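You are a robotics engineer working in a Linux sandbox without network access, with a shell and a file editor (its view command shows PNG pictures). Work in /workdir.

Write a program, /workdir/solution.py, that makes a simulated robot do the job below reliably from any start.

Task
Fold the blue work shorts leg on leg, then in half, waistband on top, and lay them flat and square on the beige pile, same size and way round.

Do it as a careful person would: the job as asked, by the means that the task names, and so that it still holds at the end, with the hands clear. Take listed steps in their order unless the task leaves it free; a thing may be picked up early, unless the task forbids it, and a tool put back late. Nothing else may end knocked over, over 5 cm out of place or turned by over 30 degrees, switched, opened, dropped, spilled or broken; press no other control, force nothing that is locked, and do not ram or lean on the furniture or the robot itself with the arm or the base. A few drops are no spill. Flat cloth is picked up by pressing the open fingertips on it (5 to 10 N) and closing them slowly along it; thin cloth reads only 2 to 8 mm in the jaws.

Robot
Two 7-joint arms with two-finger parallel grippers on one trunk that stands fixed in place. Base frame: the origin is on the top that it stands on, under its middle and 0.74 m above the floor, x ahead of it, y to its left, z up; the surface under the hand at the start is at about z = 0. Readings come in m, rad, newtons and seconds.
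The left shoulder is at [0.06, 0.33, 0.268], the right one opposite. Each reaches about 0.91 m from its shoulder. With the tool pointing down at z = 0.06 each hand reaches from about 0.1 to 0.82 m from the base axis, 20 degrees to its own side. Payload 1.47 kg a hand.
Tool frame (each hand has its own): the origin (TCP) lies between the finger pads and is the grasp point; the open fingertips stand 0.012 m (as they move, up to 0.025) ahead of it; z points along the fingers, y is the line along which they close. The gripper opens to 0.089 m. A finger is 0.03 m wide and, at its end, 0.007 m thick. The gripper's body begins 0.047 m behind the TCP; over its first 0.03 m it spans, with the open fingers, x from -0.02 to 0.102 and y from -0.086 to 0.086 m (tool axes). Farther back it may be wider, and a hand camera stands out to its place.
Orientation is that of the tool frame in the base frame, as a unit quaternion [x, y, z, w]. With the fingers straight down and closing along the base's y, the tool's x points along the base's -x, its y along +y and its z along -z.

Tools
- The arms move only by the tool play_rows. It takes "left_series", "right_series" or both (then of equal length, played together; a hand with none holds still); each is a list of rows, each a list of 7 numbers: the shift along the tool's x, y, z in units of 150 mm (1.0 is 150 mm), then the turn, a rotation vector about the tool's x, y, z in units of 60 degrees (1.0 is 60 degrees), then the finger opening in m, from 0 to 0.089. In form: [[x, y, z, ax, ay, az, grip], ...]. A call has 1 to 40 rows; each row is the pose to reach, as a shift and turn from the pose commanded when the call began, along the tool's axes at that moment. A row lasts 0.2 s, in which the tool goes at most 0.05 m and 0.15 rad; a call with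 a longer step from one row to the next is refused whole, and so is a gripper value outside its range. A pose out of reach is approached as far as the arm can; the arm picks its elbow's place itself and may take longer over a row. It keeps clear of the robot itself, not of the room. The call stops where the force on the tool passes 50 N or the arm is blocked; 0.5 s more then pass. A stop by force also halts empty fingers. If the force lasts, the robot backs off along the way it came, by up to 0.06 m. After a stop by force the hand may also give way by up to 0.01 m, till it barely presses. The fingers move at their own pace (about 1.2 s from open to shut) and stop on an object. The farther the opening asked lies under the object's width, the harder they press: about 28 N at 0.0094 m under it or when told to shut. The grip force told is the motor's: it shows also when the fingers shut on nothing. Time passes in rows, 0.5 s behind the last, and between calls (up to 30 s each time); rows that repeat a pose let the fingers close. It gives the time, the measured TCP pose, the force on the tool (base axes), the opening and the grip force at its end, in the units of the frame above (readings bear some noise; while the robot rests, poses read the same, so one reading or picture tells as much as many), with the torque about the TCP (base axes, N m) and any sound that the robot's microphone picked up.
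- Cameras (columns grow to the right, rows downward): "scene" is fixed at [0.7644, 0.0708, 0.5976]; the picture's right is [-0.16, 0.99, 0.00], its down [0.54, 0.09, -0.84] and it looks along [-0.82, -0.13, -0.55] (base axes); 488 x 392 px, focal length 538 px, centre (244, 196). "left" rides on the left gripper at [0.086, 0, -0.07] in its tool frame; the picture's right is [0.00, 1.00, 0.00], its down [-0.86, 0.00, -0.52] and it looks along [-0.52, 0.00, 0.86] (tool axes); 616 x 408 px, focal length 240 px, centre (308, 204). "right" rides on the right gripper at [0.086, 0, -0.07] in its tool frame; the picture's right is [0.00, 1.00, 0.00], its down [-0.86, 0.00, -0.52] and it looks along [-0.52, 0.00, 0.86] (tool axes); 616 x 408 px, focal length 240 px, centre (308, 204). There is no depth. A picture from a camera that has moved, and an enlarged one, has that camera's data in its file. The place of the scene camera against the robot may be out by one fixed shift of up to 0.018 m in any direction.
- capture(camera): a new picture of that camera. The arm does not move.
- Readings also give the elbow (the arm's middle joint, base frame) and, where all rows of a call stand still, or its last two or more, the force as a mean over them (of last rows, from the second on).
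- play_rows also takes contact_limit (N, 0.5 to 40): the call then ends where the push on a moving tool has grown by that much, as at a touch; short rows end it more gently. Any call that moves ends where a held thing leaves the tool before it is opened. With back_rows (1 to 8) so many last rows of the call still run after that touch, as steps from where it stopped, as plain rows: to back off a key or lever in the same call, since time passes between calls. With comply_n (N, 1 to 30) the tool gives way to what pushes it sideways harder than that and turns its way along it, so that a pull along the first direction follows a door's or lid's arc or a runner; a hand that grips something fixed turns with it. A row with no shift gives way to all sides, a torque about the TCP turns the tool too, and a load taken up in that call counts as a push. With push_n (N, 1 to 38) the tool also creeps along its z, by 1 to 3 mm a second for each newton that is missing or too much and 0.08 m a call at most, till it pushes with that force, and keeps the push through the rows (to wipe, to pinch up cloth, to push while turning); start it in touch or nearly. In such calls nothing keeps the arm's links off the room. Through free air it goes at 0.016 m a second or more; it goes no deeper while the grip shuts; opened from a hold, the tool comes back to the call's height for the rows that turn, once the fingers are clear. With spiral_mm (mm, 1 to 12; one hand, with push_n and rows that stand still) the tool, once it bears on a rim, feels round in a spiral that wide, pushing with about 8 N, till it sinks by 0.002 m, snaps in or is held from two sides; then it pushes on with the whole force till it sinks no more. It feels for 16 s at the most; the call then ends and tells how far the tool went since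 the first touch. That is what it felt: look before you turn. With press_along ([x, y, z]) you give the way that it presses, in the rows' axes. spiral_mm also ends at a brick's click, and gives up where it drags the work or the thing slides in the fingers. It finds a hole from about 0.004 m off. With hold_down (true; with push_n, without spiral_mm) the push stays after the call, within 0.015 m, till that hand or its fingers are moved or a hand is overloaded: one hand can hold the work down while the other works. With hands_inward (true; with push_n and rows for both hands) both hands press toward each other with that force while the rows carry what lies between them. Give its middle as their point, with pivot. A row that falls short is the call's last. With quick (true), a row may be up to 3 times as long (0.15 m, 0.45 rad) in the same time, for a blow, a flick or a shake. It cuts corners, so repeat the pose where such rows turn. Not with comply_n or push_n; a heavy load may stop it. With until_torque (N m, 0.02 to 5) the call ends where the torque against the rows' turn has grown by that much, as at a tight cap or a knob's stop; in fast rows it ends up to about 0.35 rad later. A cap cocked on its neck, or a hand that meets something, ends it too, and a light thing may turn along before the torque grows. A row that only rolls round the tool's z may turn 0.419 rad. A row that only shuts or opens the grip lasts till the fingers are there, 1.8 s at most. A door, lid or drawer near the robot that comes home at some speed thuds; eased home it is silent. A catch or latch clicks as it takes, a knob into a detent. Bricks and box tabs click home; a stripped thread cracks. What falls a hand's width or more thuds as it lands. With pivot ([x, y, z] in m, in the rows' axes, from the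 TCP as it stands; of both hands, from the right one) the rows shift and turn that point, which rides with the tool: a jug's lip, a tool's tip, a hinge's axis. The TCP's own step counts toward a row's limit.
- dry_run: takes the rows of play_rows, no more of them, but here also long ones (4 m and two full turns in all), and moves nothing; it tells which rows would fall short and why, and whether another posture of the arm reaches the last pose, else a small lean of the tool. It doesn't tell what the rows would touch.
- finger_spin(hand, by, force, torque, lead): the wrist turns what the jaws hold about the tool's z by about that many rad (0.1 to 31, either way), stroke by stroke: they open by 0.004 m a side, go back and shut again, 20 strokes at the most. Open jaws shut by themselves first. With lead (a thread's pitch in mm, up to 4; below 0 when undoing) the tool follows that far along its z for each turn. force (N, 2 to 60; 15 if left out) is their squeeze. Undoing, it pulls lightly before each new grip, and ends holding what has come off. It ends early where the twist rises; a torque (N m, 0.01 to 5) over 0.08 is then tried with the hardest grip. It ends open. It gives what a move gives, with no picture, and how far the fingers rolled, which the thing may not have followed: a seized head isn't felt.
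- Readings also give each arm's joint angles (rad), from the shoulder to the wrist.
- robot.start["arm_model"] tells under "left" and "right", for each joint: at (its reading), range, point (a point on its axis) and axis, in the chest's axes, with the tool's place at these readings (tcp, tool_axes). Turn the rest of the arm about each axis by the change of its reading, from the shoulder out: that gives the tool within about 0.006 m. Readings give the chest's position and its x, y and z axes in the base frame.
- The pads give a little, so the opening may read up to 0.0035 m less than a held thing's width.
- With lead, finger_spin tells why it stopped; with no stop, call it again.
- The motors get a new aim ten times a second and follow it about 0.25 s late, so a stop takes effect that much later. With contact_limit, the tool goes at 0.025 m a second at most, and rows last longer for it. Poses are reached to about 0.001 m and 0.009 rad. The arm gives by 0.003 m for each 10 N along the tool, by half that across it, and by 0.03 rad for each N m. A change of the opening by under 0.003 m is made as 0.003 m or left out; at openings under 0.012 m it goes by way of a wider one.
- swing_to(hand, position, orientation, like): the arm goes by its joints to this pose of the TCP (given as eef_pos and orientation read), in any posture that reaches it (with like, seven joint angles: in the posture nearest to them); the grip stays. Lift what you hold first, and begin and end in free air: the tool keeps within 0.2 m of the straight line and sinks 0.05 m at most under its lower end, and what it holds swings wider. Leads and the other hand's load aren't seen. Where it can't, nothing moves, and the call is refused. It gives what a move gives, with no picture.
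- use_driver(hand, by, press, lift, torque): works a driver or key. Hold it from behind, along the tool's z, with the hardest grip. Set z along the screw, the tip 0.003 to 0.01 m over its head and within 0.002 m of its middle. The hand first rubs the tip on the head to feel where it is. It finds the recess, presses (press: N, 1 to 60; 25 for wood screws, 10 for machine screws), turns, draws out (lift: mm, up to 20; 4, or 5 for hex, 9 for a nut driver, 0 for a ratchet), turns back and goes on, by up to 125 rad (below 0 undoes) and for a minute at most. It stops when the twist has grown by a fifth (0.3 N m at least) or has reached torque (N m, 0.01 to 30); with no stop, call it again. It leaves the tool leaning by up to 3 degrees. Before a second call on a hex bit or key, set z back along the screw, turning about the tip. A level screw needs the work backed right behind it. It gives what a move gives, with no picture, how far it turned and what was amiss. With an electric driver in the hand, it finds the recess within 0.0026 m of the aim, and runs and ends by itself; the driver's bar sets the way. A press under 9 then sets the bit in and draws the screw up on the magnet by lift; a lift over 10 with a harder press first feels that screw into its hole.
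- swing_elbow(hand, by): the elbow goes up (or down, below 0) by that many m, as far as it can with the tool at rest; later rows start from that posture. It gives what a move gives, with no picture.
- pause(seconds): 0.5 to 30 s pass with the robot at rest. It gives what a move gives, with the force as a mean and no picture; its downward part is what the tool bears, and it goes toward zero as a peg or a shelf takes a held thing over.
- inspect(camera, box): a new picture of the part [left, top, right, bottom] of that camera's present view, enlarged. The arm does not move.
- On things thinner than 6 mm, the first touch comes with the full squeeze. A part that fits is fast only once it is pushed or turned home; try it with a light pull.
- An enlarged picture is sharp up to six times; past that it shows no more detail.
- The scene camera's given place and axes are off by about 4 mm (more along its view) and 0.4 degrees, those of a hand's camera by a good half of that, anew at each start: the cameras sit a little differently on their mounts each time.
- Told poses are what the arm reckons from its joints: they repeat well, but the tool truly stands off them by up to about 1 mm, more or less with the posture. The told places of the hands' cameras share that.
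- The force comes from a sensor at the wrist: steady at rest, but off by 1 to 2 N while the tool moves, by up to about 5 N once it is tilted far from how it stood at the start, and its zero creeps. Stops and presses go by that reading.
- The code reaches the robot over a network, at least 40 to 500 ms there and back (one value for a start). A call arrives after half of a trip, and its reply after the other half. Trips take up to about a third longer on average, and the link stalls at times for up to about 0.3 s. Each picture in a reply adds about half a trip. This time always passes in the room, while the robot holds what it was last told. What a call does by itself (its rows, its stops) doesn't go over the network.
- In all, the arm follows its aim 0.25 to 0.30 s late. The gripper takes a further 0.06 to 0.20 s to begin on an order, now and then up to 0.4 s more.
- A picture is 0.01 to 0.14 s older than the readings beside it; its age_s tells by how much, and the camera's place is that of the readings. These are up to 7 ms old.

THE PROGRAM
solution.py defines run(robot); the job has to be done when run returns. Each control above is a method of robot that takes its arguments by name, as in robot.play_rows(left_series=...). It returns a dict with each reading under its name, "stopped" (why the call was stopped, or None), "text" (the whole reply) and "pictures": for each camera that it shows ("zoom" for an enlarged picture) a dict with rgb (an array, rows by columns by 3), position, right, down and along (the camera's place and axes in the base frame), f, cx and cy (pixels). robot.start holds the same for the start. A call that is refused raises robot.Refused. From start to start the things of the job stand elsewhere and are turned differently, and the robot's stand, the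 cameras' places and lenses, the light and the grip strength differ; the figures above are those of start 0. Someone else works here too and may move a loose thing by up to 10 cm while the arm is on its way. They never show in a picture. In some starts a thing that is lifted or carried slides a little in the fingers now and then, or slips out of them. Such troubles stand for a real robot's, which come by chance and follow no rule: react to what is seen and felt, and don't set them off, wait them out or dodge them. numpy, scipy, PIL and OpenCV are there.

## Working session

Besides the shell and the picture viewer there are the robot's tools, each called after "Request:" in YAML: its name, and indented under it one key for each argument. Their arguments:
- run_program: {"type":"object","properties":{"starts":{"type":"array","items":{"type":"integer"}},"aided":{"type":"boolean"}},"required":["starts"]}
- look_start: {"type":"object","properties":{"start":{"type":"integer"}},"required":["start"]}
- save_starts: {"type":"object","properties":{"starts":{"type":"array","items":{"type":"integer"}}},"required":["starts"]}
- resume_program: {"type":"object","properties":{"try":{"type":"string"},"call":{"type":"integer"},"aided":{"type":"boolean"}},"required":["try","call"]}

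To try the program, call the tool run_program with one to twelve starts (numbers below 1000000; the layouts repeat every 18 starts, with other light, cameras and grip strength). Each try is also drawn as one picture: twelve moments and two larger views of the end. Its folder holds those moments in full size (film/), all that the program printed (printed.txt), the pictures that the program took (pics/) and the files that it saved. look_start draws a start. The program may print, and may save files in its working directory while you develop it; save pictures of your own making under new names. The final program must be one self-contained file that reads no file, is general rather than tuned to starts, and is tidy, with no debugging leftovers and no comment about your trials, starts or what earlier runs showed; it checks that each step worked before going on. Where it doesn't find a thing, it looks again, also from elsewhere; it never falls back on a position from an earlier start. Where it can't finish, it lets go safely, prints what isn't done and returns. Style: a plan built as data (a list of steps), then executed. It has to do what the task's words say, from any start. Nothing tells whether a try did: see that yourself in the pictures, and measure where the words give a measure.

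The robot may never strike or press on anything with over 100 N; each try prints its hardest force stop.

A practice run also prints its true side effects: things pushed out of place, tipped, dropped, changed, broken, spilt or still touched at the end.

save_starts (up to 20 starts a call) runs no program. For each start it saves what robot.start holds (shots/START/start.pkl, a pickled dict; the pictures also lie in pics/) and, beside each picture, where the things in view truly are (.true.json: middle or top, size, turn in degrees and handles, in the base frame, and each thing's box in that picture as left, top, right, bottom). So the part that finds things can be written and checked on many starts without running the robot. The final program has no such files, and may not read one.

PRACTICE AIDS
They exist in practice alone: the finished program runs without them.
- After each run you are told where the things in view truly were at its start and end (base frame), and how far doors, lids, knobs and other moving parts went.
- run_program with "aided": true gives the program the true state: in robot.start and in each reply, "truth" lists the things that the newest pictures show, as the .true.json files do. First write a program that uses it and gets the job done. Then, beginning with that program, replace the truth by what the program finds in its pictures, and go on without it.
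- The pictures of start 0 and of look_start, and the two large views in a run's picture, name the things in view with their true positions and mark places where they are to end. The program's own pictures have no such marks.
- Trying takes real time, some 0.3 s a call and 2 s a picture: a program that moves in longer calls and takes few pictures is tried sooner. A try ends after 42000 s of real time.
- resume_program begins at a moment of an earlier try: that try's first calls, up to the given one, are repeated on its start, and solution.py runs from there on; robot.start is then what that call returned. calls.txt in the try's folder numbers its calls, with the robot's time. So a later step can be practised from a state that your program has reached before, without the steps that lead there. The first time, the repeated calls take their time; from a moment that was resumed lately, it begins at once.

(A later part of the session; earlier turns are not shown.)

```bash
cd /workdir && sed -n 1,420p dev/job.py
```

```text
from see import *

TIPS = 0.025
LAYER = 0.0016
CAMERA = np.array([0.086, 0.0, -0.07])
HANG = 0.86
WAIST = SEAM[0, 1]
FLAT = np.r_[SEAM, [(LENGTH, 0.045), (CROTCH, 0.0), (LENGTH, -0.045)], SEAM[::-1] * [1, -1]]
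MOST_TROUBLES, MOST_SECONDS = 14, 1000


def handed(origin, angle):
    """A Frame whose second coordinate counts toward the left hand's side."""
    return Frame(origin, angle, 1.0 if math.cos(angle) > 0 else -1.0)


def inward(mask, tip):
    """The way from a corner into the cloth."""
    points = GRID[mask]
    near = points[np.linalg.norm(points - tip, axis=1) < 0.06]
    return unit((near if len(near) else points).mean(0) - tip)


class Job:
    def __init__(self, robot):
        self.rig = Rig(robot)
        self.arm = self.rig.arm
        self.held = set()
        self.pile = self.loose_corner = None
        self.picks = self.lays = self.folds = 0

    def note(self, *a):
        pass

    # ------------------------------------------------------------ looking
    def view_pose(self, xy, height, pitch=0.28):
        """The pose that puts a hand's camera over a place, looking nearly straight down."""
        pose = np.r_[xy, height, pitch, 0.0, 0.0]
        pose[:3] -= matrix(pose) @ CAMERA
        return pose

    def pile_box(self):
        return Box(self.pile.at((FOLD / 2, 0.147)), self.pile.axis, (FOLD, 0.295))

    def pile_view(self):
        return self.view_pose(self.pile_box().middle + [0.06, -0.03 * SIDE[self.near]], 0.47, 0.22)

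    def find_pile(self):
        rig = self.rig
        for hand in HANDS:
            rig.tuck(hand)
        for x, y, height in ((0.43, 0.16, 0.57), (0.35, 0.21, 0.6), (0.52, 0.2, 0.5)):
            order = sorted(HANDS, key=lambda h: SIDE[h] * rig.where(h)[1])
            rig.swing_both({h: self.view_pose([x, y * SIDE[h]], height, 0.3) for h in order})
            self.pictures = {h: rig.picture(h) for h in HANDS}
            self.tone = {h: table_tone(p) for h, p in self.pictures.items()}
            self.table = find_table(self.pictures, self.tone)
            fits = [fit_outline(pile_mask(p, self.tone[h], self.table), FOLDED, (1.0, -1.0)) for h, p in self.pictures.items()]
            pile, misfit = min(fits, key=lambda fit: fit[1])
            if misfit < 0.012:
                return pile
        raise Trouble("the beige pile is not in view")

    def look_round(self):
        """Finds the table, the pile, the free part of the table and the shorts."""
        self.pile = self.find_pile()
        middle = self.pile_box().middle
        self.near = "left" if middle[1] > 0 else "right"
        self.free = OTHER[self.near]
        k = int(np.argmax(self.table.size))
        along = [self.table.axis, left_of(self.table.axis)][k]
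        along = along * np.sign(along @ (middle - self.table.middle))
        limit = along @ self.table.middle + self.table.size[k] / 2 - 0.08
        for arm in self.arm.values():
            arm.overhang = along, limit
        self.rig.tucked = {h for h in HANDS if limit - along @ self.arm[h].shoulder[:2] < 0.2}
        points = GRID[::8, ::8].reshape(-1, 2)
        points = points[(points[:, 0] > 0.3) & (abs(points[:, 1]) < 0.31)]
        room = np.minimum(self.table.inside(points), -self.pile_box().inside(points))
        self.spot = points[room > room.max() - 0.02].mean(0) + [0.04, 0.0]
        self.mask = cloth_mask(self.pictures[self.free], self.tone[self.free], self.table, 0.03)
        self.note("round", self.table.middle, self.table.size, self.pile.origin, self.pile.angle, self.pile.side, self.spot, along, limit, self.rig.tucked)
        self.rig.swing_both({self.near: self.pile_view()})

    def survey(self, about):
        """Lifts the empty hands and looks down on the shorts with one and on the pile with the other."""
        rig, near, free = self.rig, self.near, self.free
        above = [np.clip(about[0] + 0.02, 0.35, 0.5), np.clip(about[1], -0.3, 0.3)]
        goals = {near: self.pile_view(), free: self.view_pose(above, 0.68)}
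        goals[free][1] -= SIDE[near] * max(0.3 - SIDE[near] * (goals[near][1] - goals[free][1]), 0)
        low = {h: p for h in HANDS if (p := rig.where(h))[2] < 0.13}
        if low:
            rig.move({h: [rig.shifted(h, [0.0, 0.0, 0.035]), rig.shifted(h, [max(0.26 - p[0], 0), 0.0, 0.14 - p[2]])]
                      for h, p in low.items()}, 0.22)
        rig.swing_both(goals)
        self.pictures = {h: rig.picture(h) for h in (free, near)}
        self.beige = pile_mask(self.pictures[near], self.tone[near], self.table)
        pile, misfit = fit_outline(self.beige, FOLDED, (self.pile.side,))
        if misfit < 0.006:
            self.pile = pile
        ground = np.interp(self.pile_box().inside(GRID), [-0.06, 0.0], [0.0, PILE_TOP])
        self.mask = cloth_mask(self.pictures[free], self.tone[free], self.table, ground + 0.008)
        self.note("survey", area(self.mask), self.pile.origin, self.pile.angle, misfit)

    def find_shorts(self):
        for shift in ((0.0, 0.0), (0.15, 0.2), (0.15, -0.2)):
            self.survey(self.spot + shift)
            if area(self.mask) > 0.01:
                return
        raise Trouble("the blue shorts are not in view")

    def find_hips(self):
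        hips, misfit = fit_outline(self.mask, HIPS)
        self.note("hips", misfit, hips and (hips.origin, hips.angle))
        if misfit > 0.018 or abs(hips.axis[0]) < 0.4:
            raise Trouble("the waistband does not lie flat")
        return handed(hips.origin, hips.angle)

    def waist_corner(self, frame, side):
        """Where the waistband ends on that side of a Frame, in the Frame's coordinates."""
        local = frame.local(GRID[self.mask])
        local = local[np.linalg.norm(local - (0.0, side * WAIST), axis=1) < 0.055]
        if not len(local):
            raise Trouble("an end of the waistband is tucked in")
        corner = local[np.argmax(local @ [-1.0, side])]
        self.note("corner", corner)
        return corner

    def edges(self, frame, along):
        """Between which second coordinates of a Frame the cloth lies at that distance from the waist."""
        local = frame.local(GRID[self.mask])
        across = local[abs(local[:, 0] - along) < 0.012, 1]
        if len(across) < 100:
            raise Trouble("the legs are not where they were laid")
        return np.percentile(across, [0.5, 99.5])

    # ------------------------------------------------------------ grasping
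    def reach(self, hand, point):
        return np.linalg.norm(np.asarray(point)[..., :2] - self.arm[hand].shoulder[:2], axis=-1)

    def span(self):
        return np.linalg.norm(self.rig.where("left")[:3] - self.rig.where("right")[:3])

    def closing(self, hand, point, way):
        """The point, and the easier of the two yaws at which the fingers close along that way there."""
        bearing = self.arm[hand].bearing(point)
        return point, bearing + wrap(2 * (heading(way) + math.pi / 2 - bearing)) / 2

    def floor(self, point):
        return PILE_TOP if self.pile_box().inside(point) > -0.03 else 0.0

    def pinch(self, spots, width=0.05, above=0.007, force=7, layers=1):
        """Presses open fingertips on the cloth and closes them along it, again if they catch too few layers.

        spots: hand -> (point, yaw)."""
        rig, ways = self.rig, {}
        for hand, (point, yaw) in spots.items():
            rig.grip[hand] = width
            ways[hand] = [self.arm[hand].pose([*point, z + self.floor(point)], yaw, True) for z in (0.1, TIPS + above)]
        rig.move({h: w[:1] for h, w in ways.items()}, 0.45)
        for attempt in range(3):
            rig.move({h: w[1:] for h, w in ways.items()}, 0.15)
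            widths = [width] * 3 + list(np.linspace(width, 0.014, round(width / 0.012))) + [0.0]
            rig.play({h: [rig.where(h)] * len(widths) for h in ways}, {h: widths for h in ways}, push_n=force + attempt)
            self.note("pinch", {h: (rig.read(h, "eef_pos"), rig.read(h, "wrist_force"), 1000 * rig.read(h, "width")) for h in spots})
            self.held |= set(ways)
            least = LAYER * layers if layers > 1 and attempt < 2 else 0.001
            ways = {h: w for h, w in ways.items() if not least < rig.read(h, "width") < 0.03}
            if not ways:
                return
            width = min(width + 0.01, OPEN)
            self.release(ways, width)
        self.release(spots)
        raise Trouble("the pinch did not catch the cloth")

    def check_hold(self):
        if any(self.rig.read(h, "width") < 0.001 for h in self.held):
            raise Trouble("the cloth slipped out")

    def release(self, hands, width=0.05, stroke=None):
        """Opens the fingers; a level stroke then flattens what stood up between them."""
        self.held -= set(hands)
        self.rig.set_grips({h: width for h in hands})
        if stroke is not None:
            self.rig.move({h: [self.rig.shifted(h, [*stroke, 0.0])] for h in hands}, 0.1)

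    def put_down(self):
        """Lowers what is held onto the free part of the table and lets it go."""
        if len(self.held) == 1:
            self.rig.make_room(*self.held, self.spot)
        if self.held:
            apart = 0.15 * (len(self.held) - 1)
            self.rig.move({h: [self.arm[h].pose([*self.spot + (0.0, apart * SIDE[h]), 0.15])] for h in self.held}, 0.2)
        self.release(HANDS, OPEN)

    # ------------------------------------------------------------ unfolding in the air
    def hang_pose(self, hand):
        shoulder = self.arm[hand].shoulder[:2]
        out = self.spot - shoulder
        return self.arm[hand].pose([*(shoulder + unit(out) * np.clip(np.linalg.norm(out), 0.36, 0.6)), HANG])

    def side_pose(self, hand, point, lean=1.35):
        """Fingers nearly level and pointing at the other arm's side, with the camera under them."""
        return np.r_[point[:2], max(point[2], 0.17), 0.0, -SIDE[hand] * lean, SIDE[hand] * math.pi / 2]

    def pick_up(self):
        """Lifts the shorts by a corner known to be loose, or else by a broad outlying lobe, another one each time."""
        if area(self.mask) < 0.01:
            self.find_shorts()
        depth = depth_map(self.mask)
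        if self.loose_corner is not None:
            points = GRID[depth > min(0.012, 0.6 * depth.max())]
            score = -np.linalg.norm(points - self.loose_corner, axis=1)
        else:
            points = GRID[depth > min(0.02 if self.picks else 0.036, 0.6 * depth.max())]
            out = points - GRID[self.mask].mean(0)
            score = np.linalg.norm(out, axis=1) + 0.3 * min(self.picks, 1) * out @ toward(2.4 * self.picks)
        self.loose_corner, self.picks = None, self.picks + 1
        score -= 5 * np.maximum(0.04 - self.table.inside(points), 0)
        score -= 5 * np.max([np.maximum(r + 0.07 - np.linalg.norm(points - c, axis=1), 0) for c, r in POSTS], axis=0)
        score -= 5 * np.maximum(0.165 - np.linalg.norm(points - MAST, axis=1), 0)
        scores = {h: score - 5 * np.maximum(abs(self.reach(h, points) - 0.44) - 0.26, 0) - 0.15 * (h == self.near) for h in HANDS}
        hand = max(HANDS, key=lambda h: scores[h].max())
        point = points[scores[hand].argmax()]
        self.rig.make_room(hand, point)
        self.rig.swing_both({hand: self.arm[hand].pose([*point, 0.2])})
        self.pinch({hand: (point, self.arm[hand].bearing(point))}, 0.05, 0.015)
        self.hoist(hand)

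    def hoist(self, hand):
        up, top = self.rig.where(hand), self.hang_pose(hand)
        up[2] = max(up[2], 0.22)
        self.rig.make_room(hand, top)
        self.rig.move({hand: [up, self.arm[hand].pose([*top[:2], max(0.5, up[2])]), top]}, 0.3, ease=True)
        self.check_hold()

    def find_tip(self, hand):
        """The lowest point of the hanging cloth, carved out of side views of the free hand's camera."""
        rig, top = self.rig, self.rig.where(OTHER[hand])
        axis = top[:2] + 0.02 * top[3:5]
        voxels = np.stack(np.meshgrid(*(np.arange(c - 0.16, c + 0.16, 0.005) for c in axis),
                                      np.arange(top[2] - 0.76, top[2] - 0.25, 0.005), indexing="ij"), -1).astype(np.float32)
        seen, empty = np.zeros(voxels.shape[:3], int), np.zeros(voxels.shape[:3], bool)

        def carve():
            picture = rig.picture(hand)
            state = np.pad(silhouette(picture, self.tone[hand]), 1)
            pixels = np.rint(project(picture, voxels)).astype(int) + 1
            state = state[np.clip(pixels[..., 1], 0, len(state) - 1), np.clip(pixels[..., 0], 0, state.shape[1] - 1)]
            seen[state > 0] += 1
            empty[state < 0] = True

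        def lowest():
            solid = largest((seen >= 2) & ~empty)
            if solid.sum() < 100:
                return None
            bottom = np.flatnonzero(solid.any((0, 1)))[0]
            labels = ndi.label(solid[..., bottom:bottom + 6])[0]
            tip = labels == np.bincount(labels[..., 0][labels[..., 0] > 0]).argmax()
            return np.r_[voxels[..., bottom:bottom + 6, :][tip].mean(0)[:2], voxels[0, 0, bottom, 2]]

        rig.grip[hand] = OPEN
        for shift in (0.19, -0.06):
            rig.move({hand: [self.side_pose(hand, [axis[0] + shift, axis[1] + 0.25 * SIDE[hand], 0.33], 1.25)]}, 0.4)
            carve()
        tip = lowest()
        self.note("tip1", tip)
        if tip is None:
            return None
        tip[:2] = np.clip(tip[:2], axis - 0.1, axis + 0.1)
        rig.move({hand: [self.side_pose(hand, [tip[0], axis[1] + 0.25 * SIDE[hand], tip[2] + 0.03]),
                         self.side_pose(hand, tip + [0.0, 0.14 * SIDE[hand], 0.02])]}, 0.3)
        carve()
        return lowest()

    def take_lowest(self, hand):
        """Brings the jaws up round the lowest point of the hanging cloth and shuts them. Tells whether they hold."""
        rig, side = self.rig, SIDE[hand]
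        tip = self.find_tip(hand)
        self.note("tip2", tip)
        if tip is None:
            return False
        way = ((0.08, -0.025), (-0.008, -0.025), (-0.008, 0.014))
        rig.move({hand: [self.side_pose(hand, tip + [0.0, y * side, z]) for y, z in way]}, 0.15)
        rig.set_grips({hand: 0.0})
        self.note("took", 1000 * rig.read(hand, "width"))
        if rig.read(hand, "width") > 0.001:
            self.held.add(hand)
            return True
        rig.grip[hand] = OPEN
        rig.move({hand: [self.side_pose(hand, tip + [0.0, 0.22 * side, 0.03])]}, 0.3)
        return False

    def hand_over(self, hand):
        """The hands change places round a wheel, which keeps the cloth from winding on the fingers or whipping:
        the one with the lowest corner goes up, and the other comes down and lets go."""
        other, low, top = OTHER[hand], self.rig.where(hand), self.hang_pose(hand)
        radius = min(self.span() / 2 - 0.035, 0.24)
        first, last = (low[:3] + self.rig.where(other)[:3]) / 2, top[:3] - [0.0, 0.0, radius]
        rising, sinking = [], []
        for share in (0.25, 0.5, 0.75):
            out, down = math.sin(math.pi * share), math.cos(math.pi * share)
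            hub = first + share * (last - first) + [0.08 * out, 0.0, 0.0]
            spoke = radius * np.array([0.35 * out, 0.93 * out * SIDE[hand], -down])
            rising.append(np.r_[hub + spoke, low[3:] + share * (top[3:] - low[3:])])
            sinking.append(self.arm[other].pose(hub - spoke))
        end = self.side_pose(other, last - [-0.03, 0.15 * SIDE[hand], radius - 0.02], 0.9)
        sinking[-1][3:] = (sinking[-2][3:] + end[3:]) / 2
        self.rig.move({hand: [*rising, top], other: [*sinking, end]}, 0.27, ease=True)
        self.check_hold()
        self.release([other], OPEN)

    def hang_by_hems(self):
        """Takes the lowest corner again and again until the hands hold the two corners that are farthest apart."""
        if not self.held:
            self.pick_up()
        misses = 0
        for _ in range(7):
            self.check_hold()
            holder, = self.held
            self.taker = OTHER[holder]
            if self.take_lowest(self.taker):
                self.note("span", self.span())
                if self.span() > 0.605:
                    return
                self.hand_over(self.taker)
            elif misses < 2:
                top = self.rig.where(holder)
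                top[5] = self.arm[holder].bearing(top) + (1.1, -1.1)[misses]
                self.rig.move({holder: [top]}, 0.15, ease=True)
                misses += 1
            else:
                break
        self.put_down()
        raise Trouble("the hem corners were not found")

    # ------------------------------------------------------------ laying out
    def place(self, about, half, body, spots):
        """Where to lay cloth held 2 * half wide so that it trails roughly along the heading about: on the table, off
        the pile and the robot, and with some spots in reach. A spot is a place on the cloth, the hands that will go
        there, and how much it matters that it is on the table and that it is clear of the pile."""
        best, pile = (-np.inf, None), self.pile_box()
        origins = GRID[::6, ::6].reshape(-1, 2)
        origins = origins[(origins[:, 0] > 0.1) & (origins[:, 0] < 0.66) & (abs(origins[:, 1]) < 0.4)]
        track = [((along, SIDE[h] * half), [h], 0, 0) for h in HANDS for along in (0.0, 0.15)]
        for turn in np.radians(np.arange(-50, 51, 5)):
            turned = handed(np.zeros(2), about + turn)
            cloth = origins[:, None] + turned.at(body)
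            posts = np.min([np.linalg.norm(cloth - c, axis=-1) - r for c, r in POSTS], axis=0)
            score = (0.7 * (self.table.inside(cloth) > 0) - 3.0 * (pile.inside(cloth) > -0.01) - 8.0 * (posts < 0.02)).mean(1)
            for local, hands, weight, clear in spots + track:
                point = origins + turned.at(local)
                on_pile = pile.inside(point)
                score -= weight * np.maximum(0.05 - self.table.inside(point), 0)
                score -= clear * np.maximum(0.06 - abs(on_pile), 0.04 * (on_pile > 0))
                for hand in hands:
                    out = self.reach(hand, point)
                    nearest = np.interp(SIDE[hand] * point[:, 1], [-0.12, 0.05], [0.21, 0.12])
                    farthest, easiest = (0.68, 0.28) if weight else (0.76, 0.22)
                    faults = [0.18 - out, out - farthest, nearest - point[:, 0], 0.12 * (easiest - out)]
                    score -= 10 * np.maximum(faults, 0).sum(0)
            for hand in HANDS:
                score -= 2 * np.maximum(self.reach(hand, origins + turned.at((0.38, SIDE[hand] * half))) - 0.7, 0)
            score -= 0.2 * abs(turn)
            if score.max() > best[0]:
                best = (score.max(), handed(origins[score.argmax()], about + turn))
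        self.note("place", best[0], best[1].origin, best[1].angle)
        return best[1]

    def pair(self, frame, along, half, height):
        """Poses for both hands on a level line across a handed Frame, each turned to that line as in self.turns."""
        return {h: self.arm[h].pose([*frame.at((along, SIDE[h] * half)), height], heading(frame.across) + self.turns[h])
                for h in HANDS}

    def keep_turns(self):
        line = heading(self.rig.where("left")[:2] - self.rig.where("right")[:2])
        self.turns = {h: self.rig.where(h)[5] - line for h in HANDS}

    def move_pairs(self, pairs, speed):
        self.rig.move({h: [p[h] for p in pairs] for h in HANDS}, speed, ease=True)
        self.check_hold()

    def tension(self, frame):
        return (self.rig.read("right", "wrist_force") - self.rig.read("left", "wrist_force"))[:2] @ frame.across / 2

    def stretch(self, frame, along, half, height, most):
        """Parts the hands until the cloth between them is taut; gives half their distance."""
        while half < most and self.tension(frame) < 2.5:
            half += 0.01 if self.tension(frame) < 0.9 else 0.005
            self.rig.move({h: [p] for h, p in self.pair(frame, along, half, height).items()}, 0.1)
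            self.check_hold()
            self.note("stretch", half, self.tension(frame))
        return half - 0.002 * max(self.tension(frame) - 2.5, 0)

    def lay(self, frame, half, depth):
        """Draws the cloth that hangs depth deep between the hands onto the table, so that it trails along frame."""

        def in_reach(along):
            points = {h: frame.at((along, SIDE[h] * half)) for h in HANDS}
            return all(0.12 < self.reach(h, p) < 0.74 and p[0] > 0.135 for h, p in points.items())

        start = next(filter(in_reach, np.arange(depth + 0.08, 0.25, -0.01)), 0.25)
        end = max(self.floor(frame.at((along, side * half))) for along in (-0.03, 0.0, 0.05) for side in (-1, 1)) + TIPS + 0.012
        way = ((start - 0.04, min(start - 0.1, depth)), (0.12, end + 0.055), (0.0, end))
        self.move_pairs([self.pair(frame, start, half, depth + 0.05)], 0.25)
        self.move_pairs([self.pair(frame, along, half, height) for along, height in way], 0.2)

    def spread_by_hems(self):
        body = fill(np.array([(0, 0.32), (0.36, 0.17), (0.36, -0.17), (0, -0.32)]))
        spots = [((0.35, s * 0.17), [h], 8, 8) for h, s in SIDE.items()] + [((0, s * 0.3), [], 1, 1) for s in (-1, 1)]
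        frame = self.place(0.0, 0.32, body, spots)
        half = self.span() / 2 - 0.03
        self.turns = {h: 0.8 * SIDE[h] - math.pi / 2 for h in HANDS}
        goal = self.pair(frame, 0.24, half - 0.02, 0.46)
        via = {h: goal[h] + np.array([2, 2, 1, 2, 2, 2]) / 4 * (self.rig.where(h) - goal[h]) for h in HANDS}
        self.move_pairs([via, goal, self.pair(frame, 0.24, half, 0.46)], 0.3)
        half = self.stretch(frame, 0.24, half, 0.46, 0.37) - 0.003
        self.lay(frame, half, 0.38)
        self.release(HANDS)
        self.loose_corner = frame.at((0.0, SIDE[self.taker] * half))
```

```bash
cd /workdir && sed -n 420,620p dev/job.py
```

```text
        self.loose_corner = frame.at((0.0, SIDE[self.taker] * half))
        self.survey(frame.at((0.2, 0)))
        self.find_hips()
        self.loose_corner, self.lays = None, 0

    def lay_by_waist(self):
        """Lifts the shorts by the side seams at the waistband and lays them down the same way round as the pile."""
        rig, hips = self.rig, self.find_hips()
        self.lays += 1
        points = {h: hips.at(self.waist_corner(hips, s) + (0.02, -0.007 * s)) for h, s in SIDE.items()}
        self.pinch({h: self.closing(h, p, hips.axis) for h, p in points.items()}, 0.055, layers=2)
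        self.keep_turns()
        seams = np.sign(self.pile.across[1])
        self.mover = mover = "right" if seams > 0 else "left"
        spots = [((-0.02, -0.17), [mover], 8, 8), ((-0.02, 0.0), [mover], 1, 1), ((-0.02, 0.17), [mover], 6, 6),
                 ((0.24, -0.26), [mover], 4, 4), ((0.4, 0.27), [mover], 0, 6),
                 ((0.24, 0.0), [mover], 8, 8), ((0.24, 0.25), [OTHER[mover]], 12, 12)]
        frame = self.place(0.0 if self.pile.axis[0] > 0 else math.pi, 0.18, fill(FLAT) - (0.025, 0.0),
                           [((s, w * seams), *needs) for (s, w), *needs in spots])
        half, height = self.span() / 2 - 0.012, LENGTH + 0.07
        up, goal = {h: rig.shifted(h, [0.0, 0.0, 0.08]) for h in HANDS}, self.pair(frame, 0.2, half, height)
        via = {h: self.arm[h].pose([*(goal[h][:2] + up[h][:2]) / 2, 0.65 * height], (goal[h][5] + up[h][5]) / 2) for h in HANDS}
        self.move_pairs([up, via, goal], 0.25)
        half = self.stretch(frame, 0.2, half, height, 0.22)
        self.note("hang")
        self.lay(frame, half, LENGTH)
        self.release(HANDS, stroke=-0.04 * frame.axis)
        self.survey(frame.at((0.15, 0)))
        hips = self.find_hips()
        body = hips.at(fill(FLAT))
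        covered = lookup(depth_map(self.mask), body[self.table.inside(body) > 0.02]) > -0.015
        self.note("covered", covered.mean(), self.edges(hips, 0.25))
        if covered.mean() < 0.965 - 0.015 * self.lays:
            raise Trouble("the legs do not lie flat")
        self.shorts = Frame(hips.origin, hips.angle, self.pile.side)

    # ------------------------------------------------------------ folding
    def turn_over(self, point, way, end, end_way, stroke, layers):
        """Pinches a corner at point and takes it over in an arc to end; the ways lead from the corner into the cloth."""
        rig, hand = self.rig, self.mover
        rig.make_room(hand, end)
        self.pinch({hand: self.closing(hand, point, way)}, layers=layers)
        start = rig.where(hand)
        turn = wrap(2 * (heading(end_way) - heading(way))) / 2
        if abs(start[5] + turn - self.arm[hand].bearing(end)) > 2.2:
            turn -= math.copysign(math.pi, turn)
        radius = np.linalg.norm(end - start[:2]) / 2
        slack = -0.1 * self.shorts.local(end)[0] * self.shorts.axis
        path = []
        for share in np.linspace(0, 1, 9)[1:]:
            rise = math.sin(math.pi * share)
            over = start[:2] + (end - start[:2]) * (1 - math.cos(math.pi * share)) / 2 + rise * slack
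            height = TIPS + 0.018 + 0.8 * radius * rise + share * self.floor(end - (stroke + 0.01) * end_way)
            path.append(self.arm[hand].pose([*over, height], start[5] + share * turn, share < 0.5))
        rig.move({hand: path}, 0.15, ease=True)
        self.check_hold()
        self.release([hand], stroke=-stroke * end_way)
        self.survey(self.shorts.at((0.15, 0)))

    def fold_legs(self):
        """Turns one half over like a page: first its end of the waistband, then its hem."""
        shorts = self.shorts
        start, end = (self.waist_corner(shorts, side) for side in (-1, 1))
        goal = shorts.at((start[0] + 0.014, min(-start[1], end[1], WAIST) - 0.038))
        self.turn_over(shorts.at(start + (0.016, 0.018)), shorts.across, goal, -shorts.across, 0.048, 2)

        seam = shorts.at(trace(SEAM))
        along = min(shorts.local(seam[self.table.inside(seam) > 0.03])[:, 0].max(), 0.38)
        hem = SEAM[-1] + (0.0, (self.edges(shorts, along)[1] - np.interp(along, *SEAM.T)) * LENGTH / along)
        lower_edge = shorts.at((FOLD, self.edges(shorts, FOLD - 0.01)[1]))
        points = GRID[self.mask]
        tip = points[np.argmin(shorts.local(points) @ [0.15, 1.0])]
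        way, end_way = inward(self.mask, tip), -unit(shorts.axis + shorts.across)
        self.note("hem", shorts.local(tip), hem, shorts.local(lower_edge))
        self.turn_over(tip + 0.02 * way, way, shorts.at(hem - (0.032, 0.02)), end_way, 0.035, 1)

        strip, misfit = fit_outline(self.mask, STRIP, (shorts.side,), shorts)
        self.note("strip", misfit, strip and (shorts.local(strip.origin), strip.angle - shorts.angle))
        self.folds += 1
        if misfit > 0.004 + 0.001 * self.folds:
            raise Trouble("the legs do not lie on each other")
        if abs(shorts.local(strip.at(STRIP)) - STRIP).max() > 0.025:
            self.shorts = strip
        self.lower_edge = lower_edge

    def fold_onto_pile(self):
        """Lifts the shorts at the line of the fold, so that both halves hang together, and lays them on the pile."""
        shorts, pile, line = self.shorts, self.pile, FOLD - 0.006
        crease, seam = self.edges(shorts, line)
        both_legs = min(seam, shorts.local(self.lower_edge)[1], 2 * crease + 0.545 - seam)
        self.note("edges", crease, seam, shorts.local(self.lower_edge), both_legs)
        grips = np.array([crease + 0.02, both_legs - 0.032])
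        here = handed(shorts.at((line, grips.mean())), shorts.angle)
        there = handed(pile.at((0.0, grips.mean() + 0.132 - (crease + seam) / 2)), pile.angle)
        half = np.ptp(grips) / 2

        def twist(hand):
            return max(abs(wrap(heading(SIDE[hand] * f.across) - self.arm[hand].bearing(f.at((along, SIDE[hand] * half)))))
                       for f, along in ((here, 0.0), (there, 0.0), (there, line)))

        # The cameras would meet between the hands, so the hand that can do it more easily turns its camera outward.
        spots = {h: self.closing(h, here.at((0.0, s * half)), here.axis) for h, s in SIDE.items()}
        turned = min(HANDS, key=twist)
        spots[turned] = spots[turned][0], heading(SIDE[turned] * here.across)
        self.pinch(spots, 0.075, 0.011, 9, layers=4)
        self.keep_turns()
        top = PILE_TOP + TIPS
        self.move_pairs([self.pair(here, 0.0, half, top + line + 0.04)], 0.15)
        self.note("hang", self.tension(here))
        self.move_pairs([self.pair(there, -0.035, half, top + line + 0.03)], 0.15)
        self.note("there", self.tension(there))
        way = ((0.01, line - 0.03), (FOLD - 0.07, 0.06), (FOLD - 0.03, 0.018))
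        self.move_pairs([self.pair(there, along, half, top + height) for along, height in way], 0.12)
        self.release(HANDS)

    def check_result(self):
        """Compares the outline of the folded shorts with the place and the outline of the pile."""
        self.survey(self.spot)
        mask = cloth_mask(self.pictures[self.near], self.tone[self.near], self.table, PILE_TOP + 0.012)
        misfit = fit_outline(mask, FOLDED, (self.pile.side,), self.pile)[1]
        self.note("fit", misfit, area(mask), area(self.beige))
        if misfit > 0.012 or area(self.beige) > 0.012:
            raise Trouble("the shorts do not lie folded on the pile")
        edges = np.percentile(self.pile.local(GRID[mask]), [0.2, 99.8], axis=0) - [(0.0, 0.0), (0.27, 0.3)]
        self.note("result", edges.T.ravel())
        if abs(edges).max() > 0.02:
            raise Trouble(f"an edge of the shorts is {100 * abs(edges).max():.1f} cm off the pile's")

    # ------------------------------------------------------------ after trouble
    def recover(self):
        """Gets from any state to one from which a step of the plan can begin, and gives that step."""
        self.rig.duck()
        if self.pile is None:
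            return Job.look_round
        kept = {h for h in self.held if self.rig.read(h, "width") > 0.001}
        if len(kept) == 2:
            kept = {max(HANDS, key=lambda h: self.rig.where(h)[2] - 0.1 * (h == self.near))}
        if len(kept) < 2:
            self.release(set(HANDS) - kept, OPEN)
        if kept:
            self.hoist(*kept)
            return Job.hang_by_hems
        self.find_shorts()
        with suppress(Trouble):
            hips = self.find_hips()
            for side in (-1, 1):
                self.waist_corner(hips, side)
            if self.lays < 3:
                return Job.lay_by_waist
        return Job.hang_by_hems

    def let_go(self):
        """Puts down what is held and lifts the open hands."""
        with suppress(Trouble, self.rig.robot.Refused):
            self.put_down()
        with suppress(Trouble, self.rig.robot.Refused):
            self.release(HANDS, OPEN)
            self.rig.move({h: [np.r_[(p := self.rig.where(h))[:2], max(p[2], 0.25), p[3:]]] for h in HANDS}, 0.2)


PLAN = [
    ("find the pile and the shorts", Job.look_round),
    ("unfold the shorts in the air", Job.hang_by_hems),
    ("spread them with the waistband flat", Job.spread_by_hems),
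    ("lay them flat by the waistband", Job.lay_by_waist),
    ("fold leg on leg", Job.fold_legs),
    ("fold them in half and lay them on the pile", Job.fold_onto_pile),
    ("check that they lie square on the pile", Job.check_result),
]


def run(robot):
    job, actions = Job(robot), [action for _, action in PLAN]
    step, troubles, troubled = 0, 0, False
    while step < len(PLAN):
        try:
            if troubled:
                job.note("==", "recover")
                step, troubled = actions.index(job.recover()), False
            print(f"{job.rig.reading['t']:.0f} s: {PLAN[step][0]}")
            job.note("==", actions[step].__name__)
            actions[step](job)
            step += 1
        except (Trouble, robot.Refused) as trouble:
            print(f"trouble: {trouble}")
            job.note("TROUBLE", trouble)
            troubles, troubled = troubles + (5 if "blocked" in str(trouble) else 1), True
            if troubles > MOST_TROUBLES or job.rig.reading["t"] > MOST_SECONDS:
                job.let_go()
                print("Not done: " + "; ".join(name for name, _ in PLAN[step:]))
                return
    print("Done: the shorts lie folded on the pile.")
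```

```bash
cd /workdir && cat dev/build.py && cat dev/mockrun.py && cat /tmp/clear.py && cat /tmp/ridge3.py && cat dev/fin.py && cat dev/stages.py
```

```text
import re
HEAD = '''"""Folds the blue shorts leg on leg and then in half, and lays them square on the beige pile.

The shorts are hung up and taken by their lowest corner until the hands hold both hems. They are spread out by the
hems, laid flat by the waistband, folded like a page, lifted at the second fold and drawn onto the pile. The hand
cameras check each stage, and after any trouble the job goes on from the latest step that the cloth's state allows.
"""
'''
core, see, job = (open(f"/workdir/dev/{n}.py").read() for n in ("core", "see", "job"))
see, job = see.replace("from core import *\n", ""), job.replace("from see import *\n", "")
job = job.replace("    def note(self, *a):\n        pass\n\n", "")
job = re.sub(r"^ *(self|job)\.note\(.*\n", "", job, flags=re.M)
def split(text):
    k = re.search(r"^(def|class) ", text, flags=re.M).start()
    return text[:k].strip("\n"), text[k:].strip("\n")
parts = [split(t) for t in (core, see, job)]
rule = lambda t: "# " + "=" * 60 + " " + t + "\n"
text = HEAD + "\n\n".join(p[0] for p in parts) + "\n\n\n" + "\n\n\n".join(rule(t) + p[1] for t, p in zip(("moving", "seeing", "the job"), parts)) + "\n"
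assert "note" not in text
open("/workdir/solution.py", "w").write(text)
"""runs exp.py on the kinematic stand-in, with ideal outcomes"""
import sys, glob, json, pickle
sys.path.insert(0, "/workdir/dev"); sys.path.insert(0, "/tmp")
import exp, job as J
from exp import *
from kin import Mock
from t2 import report
TABLES = {0: (0.29, -0.175, 0), 1: (0.25, 0.11, 0), 16: (0.25, 0.11, 0), 2: (0.265, 0.115, -45), 14: (0.265, 0.115, -45), 7: (0.2, -0.13, 0), 11: (0.2, -0.13, 0), 4: (0.25, 0.015, 0), 5: (0.25, 0.015, 0), 10: (0.25, 0.015, 0), 12: (0.25, 0.015, 0)}
def setup(layout):
    m = Mock(layout); m.last = {"t": 0}; m.truth = None
    m.log = lambda *a: (print("   ", *a) if a[0] in ("round", "place", "TROUBLE") or "Traceback" in str(a[0]) else None)
    th = [t for f in glob.glob(f"/workdir/shots/{layout}/pics/*.true.json") for t in json.load(open(f))["things"]]
    pile = ([t for t in th if "beige" in t["name"] and t["centre"][2] > 0.02] + [dict(centre=[0.365, 0.359], yaw=95)])[0]; heap = ([t for t in th if "blue" in t["name"]] + [dict(centre=[0.33, -0.11])])[0]
    x, y, a = TABLES.get(layout, (0.25, -0.085, 0))
    J.table_tone = lambda p: (0, 150)
    J.find_table = lambda *k: Box([x, y], toward(math.radians(a)), [0.7, 1.1])
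    table = J.find_table()
    Rig.picture = lambda s, c: None
    def paint(P):
        im = np.zeros(GRID.shape[:2], np.uint8); cv2.fillPoly(im, [((P - GRID[0, 0]) / CELL)[:, ::-1].astype(np.int32)], 1); return (im > 0) & (table.inside(GRID) > 0.004)
    ang = math.radians(pile["yaw"] - 90); PF = Frame(Frame(pile["centre"][:2], ang).at((-0.135, -0.154)), ang)
    J.pile_mask = lambda *k: paint(PF.at(FOLDED)) & (m.tag != "pile")
    state = {"n": 0}
    place = Job.__dict__.get("place0") or Job.place; Job.place0 = place
    def pl(s, *k): state["frame"] = place(s, *k); state["job"] = s; return state["frame"]
    Job.place = pl
    def shape():
        t = m.tag
        if t in ("round", "recover"): return np.array(heap["centre"][:2]) + [[0.1, 0.1], [0.1, -0.1], [-0.1, -0.1], [-0.1, 0.1]]
        f = state["frame"]
        if t == "wide": return f.at(np.r_[[0.36, 0] - SEAM[:6] * [1, -1], [(0, 0.32), (0.07, 0), (0, -0.32)], [0.36, 0] - SEAM[5::-1]])
        if t == "waist": return f.at(FLAT - [0.018, 0])
        if t == "pile": return PF.at(FOLDED)
        f = state["job"].shorts; state["n"] += 1
        if state["n"] == 1: return f.at(np.r_[FLAT[:9], [(0.44, -0.1), (0.25, -0.25), (0.12, 0.0), (0, 0)]])
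        return f.at(np.r_[FLAT[:9], [(0, 0)]])
    J.cloth_mask = lambda *k: paint(shape())
    def find_tip(s, hand, height=0.33):
        top = s.rig.where(OTHER[hand]); axis = top[:2]; tip = np.r_[axis + [0.04, 0.04], top[2] - (0.66 if state.setdefault("tips", []).append(1) or len(state["tips"]) > int(__import__("os").environ.get("N", 1)) else 0.55)]
        for shift in (0.19, -0.06): s.rig.move({hand: [s.side_pose(hand, [axis[0] + shift, axis[1] + 0.25 * SIDE[hand], height], 1.25)]}, 0.4)
        s.rig.move({hand: [s.side_pose(hand, [tip[0], axis[1] + 0.25 * SIDE[hand], tip[2] + 0.02], 1.4), s.side_pose(hand, tip + [0.0, 0.14 * SIDE[hand], 0.0])]}, 0.3)
        return tip
    Job.find_tip = find_tip
    Job.tension = lambda s, f: 3.0 * (s.span() > (0.63 if m.tag == "wide" else 0.34))
    return m
def detail(m):
    import os
    h = os.environ.get("H")
    if not h: return
    arm = Arm(m.start, h); last = None
    for tag, t, q, err in m.trace[::int(os.environ.get("S", 3))]:
        if h not in err or tag not in os.environ.get("T", tag): continue
        tcp, tool, P, A = arm.forward(q[h]); L = arm.links(q[h]); hi = L[L[:, 2] > 0.535]
        print(f"{tag} {t:5.1f} tcp{np.round(tcp,2)} el{np.round(P[3],2)} wr{np.round(P[4],2)} y{(hi[:,1]*SIDE[h]).max() if len(hi) else 0:5.2f} sw{arm.swivel(q[h]):5.2f} q{np.round(q[h],1)} e{err[h][0]:.3f}")
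if __name__ == "__main__":
    for layout in map(int, sys.argv[1:]):
        print("LAYOUT", layout); m = setup(layout); exp.START = layout + 18; exp.run(m, "mock"); report(m); detail(m); print(getattr(m, "swings", []))
import sys,os; sys.path.insert(0,'/workdir/dev')
import mockrun as M
from mockrun import *
import io, contextlib
for layout in map(int,sys.argv[1:]):
    m=M.setup(layout); exp.START=layout+18; m.log=lambda *a: print(*a) if a[0] in ("TROUBLE","place") or "Traceback" in str(a[0]) else None
    keep={}
    init=Job.__init__
    def ini(s,r,init=init): init(s,r); keep['job']=s
    Job.__init__=ini
    buf=io.StringIO()
    with contextlib.redirect_stdout(buf): exp.run(m,"mock")
    Job.__init__=init
    job=keep['job']; out={}
    for i,(tag,t,q,err) in enumerate(m.trace):
        for h in err:
            a=job.arm[h]; L,H=a.links(q[h]); r=a.room(np.r_[L,H]).min(); pole=np.linalg.norm(L[:,:2]-MAST,axis=1).min()
            o=out.setdefault((tag,h),[9,9,0,-9,0]); 
            if r<o[0]: o[0]=r; o[4]=t
            o[1]=min(o[1],pole); o[2]=max(o[2],err[h][0]); o[3]=max(o[3],q[h][1])
    print('LAYOUT',layout,job.rig.tucked,'t',round(m.t),[l for l in buf.getvalue().split('\n') if ' s: ' not in l and l], 'swings',len(getattr(m,'swings',[])))
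    for h in HANDS: print('  ',h[0],' | '.join(f"{k[0]} r{min(v[0],0.999):.3f}@{v[4]:.0f} p{v[1]:.2f} e{v[2]:.3f} q{v[3]:.1f}" for k,v in out.items() if k[1]==h))
    if os.environ.get("W"):
        a0,b0=eval(os.environ["W"]); h=os.environ.get("H","left"); a=job.arm[h]
        for tag,t,q,err in m.trace:
            if a0<=t<=b0 and h in err:
                tcp,tool,P,X=a.forward(q[h]); L,H=a.links(q[h]); R=a.room(np.r_[L,H])
                print(tag,'%.1f'%t,'tcp',tcp.round(2),'el',P[3].round(2),'wr',P[4].round(2),'room %.3f'%R.min(),R.argmin(),'pole %.2f'%np.linalg.norm(L[:,:2]-MAST,axis=1).min(),'sw %.2f'%a.swivel(q[h]),q[h].round(1))
        print(getattr(m,"swings",[]))
import sys,pickle; sys.path.insert(0,'/workdir/dev')
from stages import *
R=pickle.load(open('/tmp/seqs.pk','rb')); FN=pickle.load(open('/tmp/finals.pk','rb'))
def rough(p,F,poly,z):
    light=np.nan_to_num(np.log(from_above(p,colours(p)[1],z)))
    return np.percentile(lookup(ndi.gaussian_gradient_magnitude(light,1.6)/CELL,F.at(fill(poly,0.004))),95)
TOP=np.array([(0.07,0.03),(0.24,0.03),(0.24,0.22),(0.07,0.155)])
rows=[]
for name,F,S in R:
    loc=F.local(GRID[S[0]['mask']]); W=[]
    for s in (0.18,0.25):
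        a=loc[abs(loc[:,0]-s)<0.012,1]; W.append(np.ptp(np.percentile(a,[0.5,99.5]))-2*np.interp(s,*SEAM.T))
    strip,m=fit_outline(S[2]['mask'],STRIP,(1.0,),F)
    n=int(S[2]['name'][:3]); f=[x for x in FN if x[0]==name and 0<int(x[1]['name'][:3])-n<25]
    fin=rough(f[0][1],f[0][3],TOP,0.05) if f else np.nan
    rows.append((fin if f else 99,f"{name} x{F.origin[0]:.2f} narrow {np.mean(W):.3f} hips {1000*fit_outline(S[0]['mask'],HIPS)[1]:.1f} stay {rough(S[0],F,TOP,0.008):.1f} mover {rough(S[0],F,TOP*[1,-1],0.008):.1f} strip {rough(S[2],strip,TOP,0.014):.1f} m {1000*m:.1f} final {fin:.1f}"))
for r in sorted(rows): print(r[1])
"""fin.py run: the last picture of the camera over the pile, from above in the pile's true frame (poses from /tmp/piles.json)"""
import sys,glob,json; sys.path.insert(0,'/workdir/dev')
from see import *
from PIL import Image
def pic(f):
    p=json.load(open(f[:-4]+'.json')); p['rgb']=np.array(Image.open(f).convert('RGB')); return p
PILES={0:(0.309,-0.406,-91),1:(0.38,0.378,85),5:(0.359,0.24,100),7:(0.32,0.16,105),8:(0.308,0.163,83),9:(0.324,0.163,106),10:(0.354,0.248,74),12:(0.365,0.359,95),16:(0.375,0.363,80),17:(0.345,0.181,89),6:(0.357,0.121,109)}
def true_pile(start):
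    P=[t for g in glob.glob(f"/workdir/shots/{start%18}/pics/*.true.json") for t in json.load(open(g))['things'] if 'beige' in t['name'] and t['centre'][2]>0.02]
    x,y,a=(*P[0]['centre'][:2],P[0]['yaw']) if P else PILES[start%18]
    if start%18 in PILES: assert abs(np.array(PILES[start%18][:2])-(x,y)).max()<0.003
    return Frame((x,y),math.radians(a-90))
if __name__=="__main__":
  ims=[]; N=480; half=0.21; z=0.045
  for d in sum((sorted(glob.glob('/workdir/runs/'+g+'*')) for g in sys.argv[1:]),[]):
    fs=sorted(glob.glob(d+'/pics/*.png'))
    if not fs: continue
    start=int(d.split('start')[1]); F=true_pile(start); p=pic(fs[-1])
    r=2*half/N; u=half-r*np.arange(N); L=np.stack(np.meshgrid(u,u,indexing='ij'),-1); W=F.at(L)
    px=project(p,np.dstack([W,np.full(W.shape[:2],z)])).astype(np.float32)
    im=cv2.remap(p['rgb'],px,None,cv2.INTER_CUBIC)
    w=np.log((im[...,0]+4.)/(im[...,2]+4.)); m=largest(ndi.binary_opening(w<np.percentile(w,70)-0.35,iterations=2)); e=np.percentile(L[m],[0.1,99.9],axis=0)
    print(start,'s',(e[:,0]-(-0.139,0.139)).round(3),'w',(e[:,1]-(-0.1585,0.1585)).round(3),'size',(e[1]-e[0]-(0.278,0.317)).round(3))
    im=np.clip(im*(210/np.percentile(im[...,2],90)),0,255).astype(np.uint8)
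    pix=lambda q:((half-np.array(q))/r)[...,::-1].astype(np.int32)
    cv2.polylines(im,[pix(np.array([[1,1],[1,-1],[-1,-1],[-1,1]])*[0.139,0.1585])],True,(255,0,0),1)
    cv2.putText(im,d.split('/')[-1],(4,16),0,0.5,(255,0,0),2); ims.append(im)
  ims+=[0*ims[0]]*(-len(ims)%4)
  cv2.imwrite('/tmp/m.png',np.vstack([np.hstack(ims[i:i+4]) for i in range(0,len(ims),4)])[...,::-1])
"""stages.py run...: survey pictures of unaided runs, in the frame of the shorts as last laid by the waist"""
import sys,glob,json,os; sys.path.insert(0,'/workdir/dev')
from job import *
from fin import pic, true_pile
np.set_printoptions(precision=3,suppress=True,linewidth=200)
def sequences(d):
    fs=sorted(glob.glob(d+'/pics/*.png')); start=int(d.split('start')[1])
    P=[pic(f)|dict(name=os.path.basename(f)[:-4]) for f in fs if not os.path.basename(f).startswith('000')]
    pics={p['name'].split('_')[1]:p for p in P[:2]}; tone={h:table_tone(p) for h,p in pics.items()}; table=find_table(pics,tone)
    S=[p for p in P[2:] if p['position'][2]>0.6 and p['along'][2]<-0.8]; h=S[0]['name'].split('_')[1]
    for p in S: p['mask']=cloth_mask(p,tone[h],table,0.008)
    out=[]
    for i,p in enumerate(S[:-1]):
        hips,m=fit_outline(p['mask'],HIPS); a=area(p['mask']); b=area(S[i+1]['mask'])
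        if m<0.01 and a>0.15 and b<0.9*a and fit_outline(S[i+1]['mask'],HIPS)[1]>0.008 and lookup(depth_map(p['mask']),hips.at([(0.3,0.15)]))[0]>0: out.append((Frame(hips.origin,hips.angle),S[i:i+3]))
    return out
def top(p,F,N=400,z=0.008):
    r=0.64/N; u=0.54-r*np.arange(N); w=0.32-r*np.arange(N); W=F.at(np.stack(np.meshgrid(u,w,indexing='ij'),-1))
    px=project(p,np.dstack([W,np.full(W.shape[:2],z)])).astype(np.float32)
    im=cv2.remap(np.asarray(p['rgb']),px,None,cv2.INTER_CUBIC); im=np.clip(im*(210/np.percentile(im[...,2],90)),0,255).astype(np.uint8)
    pix=lambda q:(([0.54,0.32]-np.array(q))/r)[...,::-1].astype(np.int32)
    cv2.polylines(im,[pix(FLAT)],True,(255,0,0),1); cv2.polylines(im,[pix([(0,0),(0.3,0)])],True,(255,0,0),1)
    return im
if __name__=="__main__":
    cols=[]
    for d in sum((sorted(glob.glob('/workdir/runs/'+g+'*')) for g in sys.argv[1:]),[]):
        for F,S in sequences(d):
            print(d,F.origin,round(math.degrees(F.angle)))
            ims=[top(p,F) for p in S]
            for im,p in zip(ims,S): cv2.putText(im,d[-3:]+' '+p['name'],(4,14),0,0.5,(255,0,0),2)
            cols.append(np.vstack(ims+[0*ims[0]]*(3-len(ims))))
    im=np.hstack(cols)[...,::-1]
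    if len(cols)>5: im=cv2.resize(im,None,fx=5/len(cols),fy=5/len(cols),interpolation=cv2.INTER_AREA)
    cv2.imwrite('/tmp/m.png',im)
```

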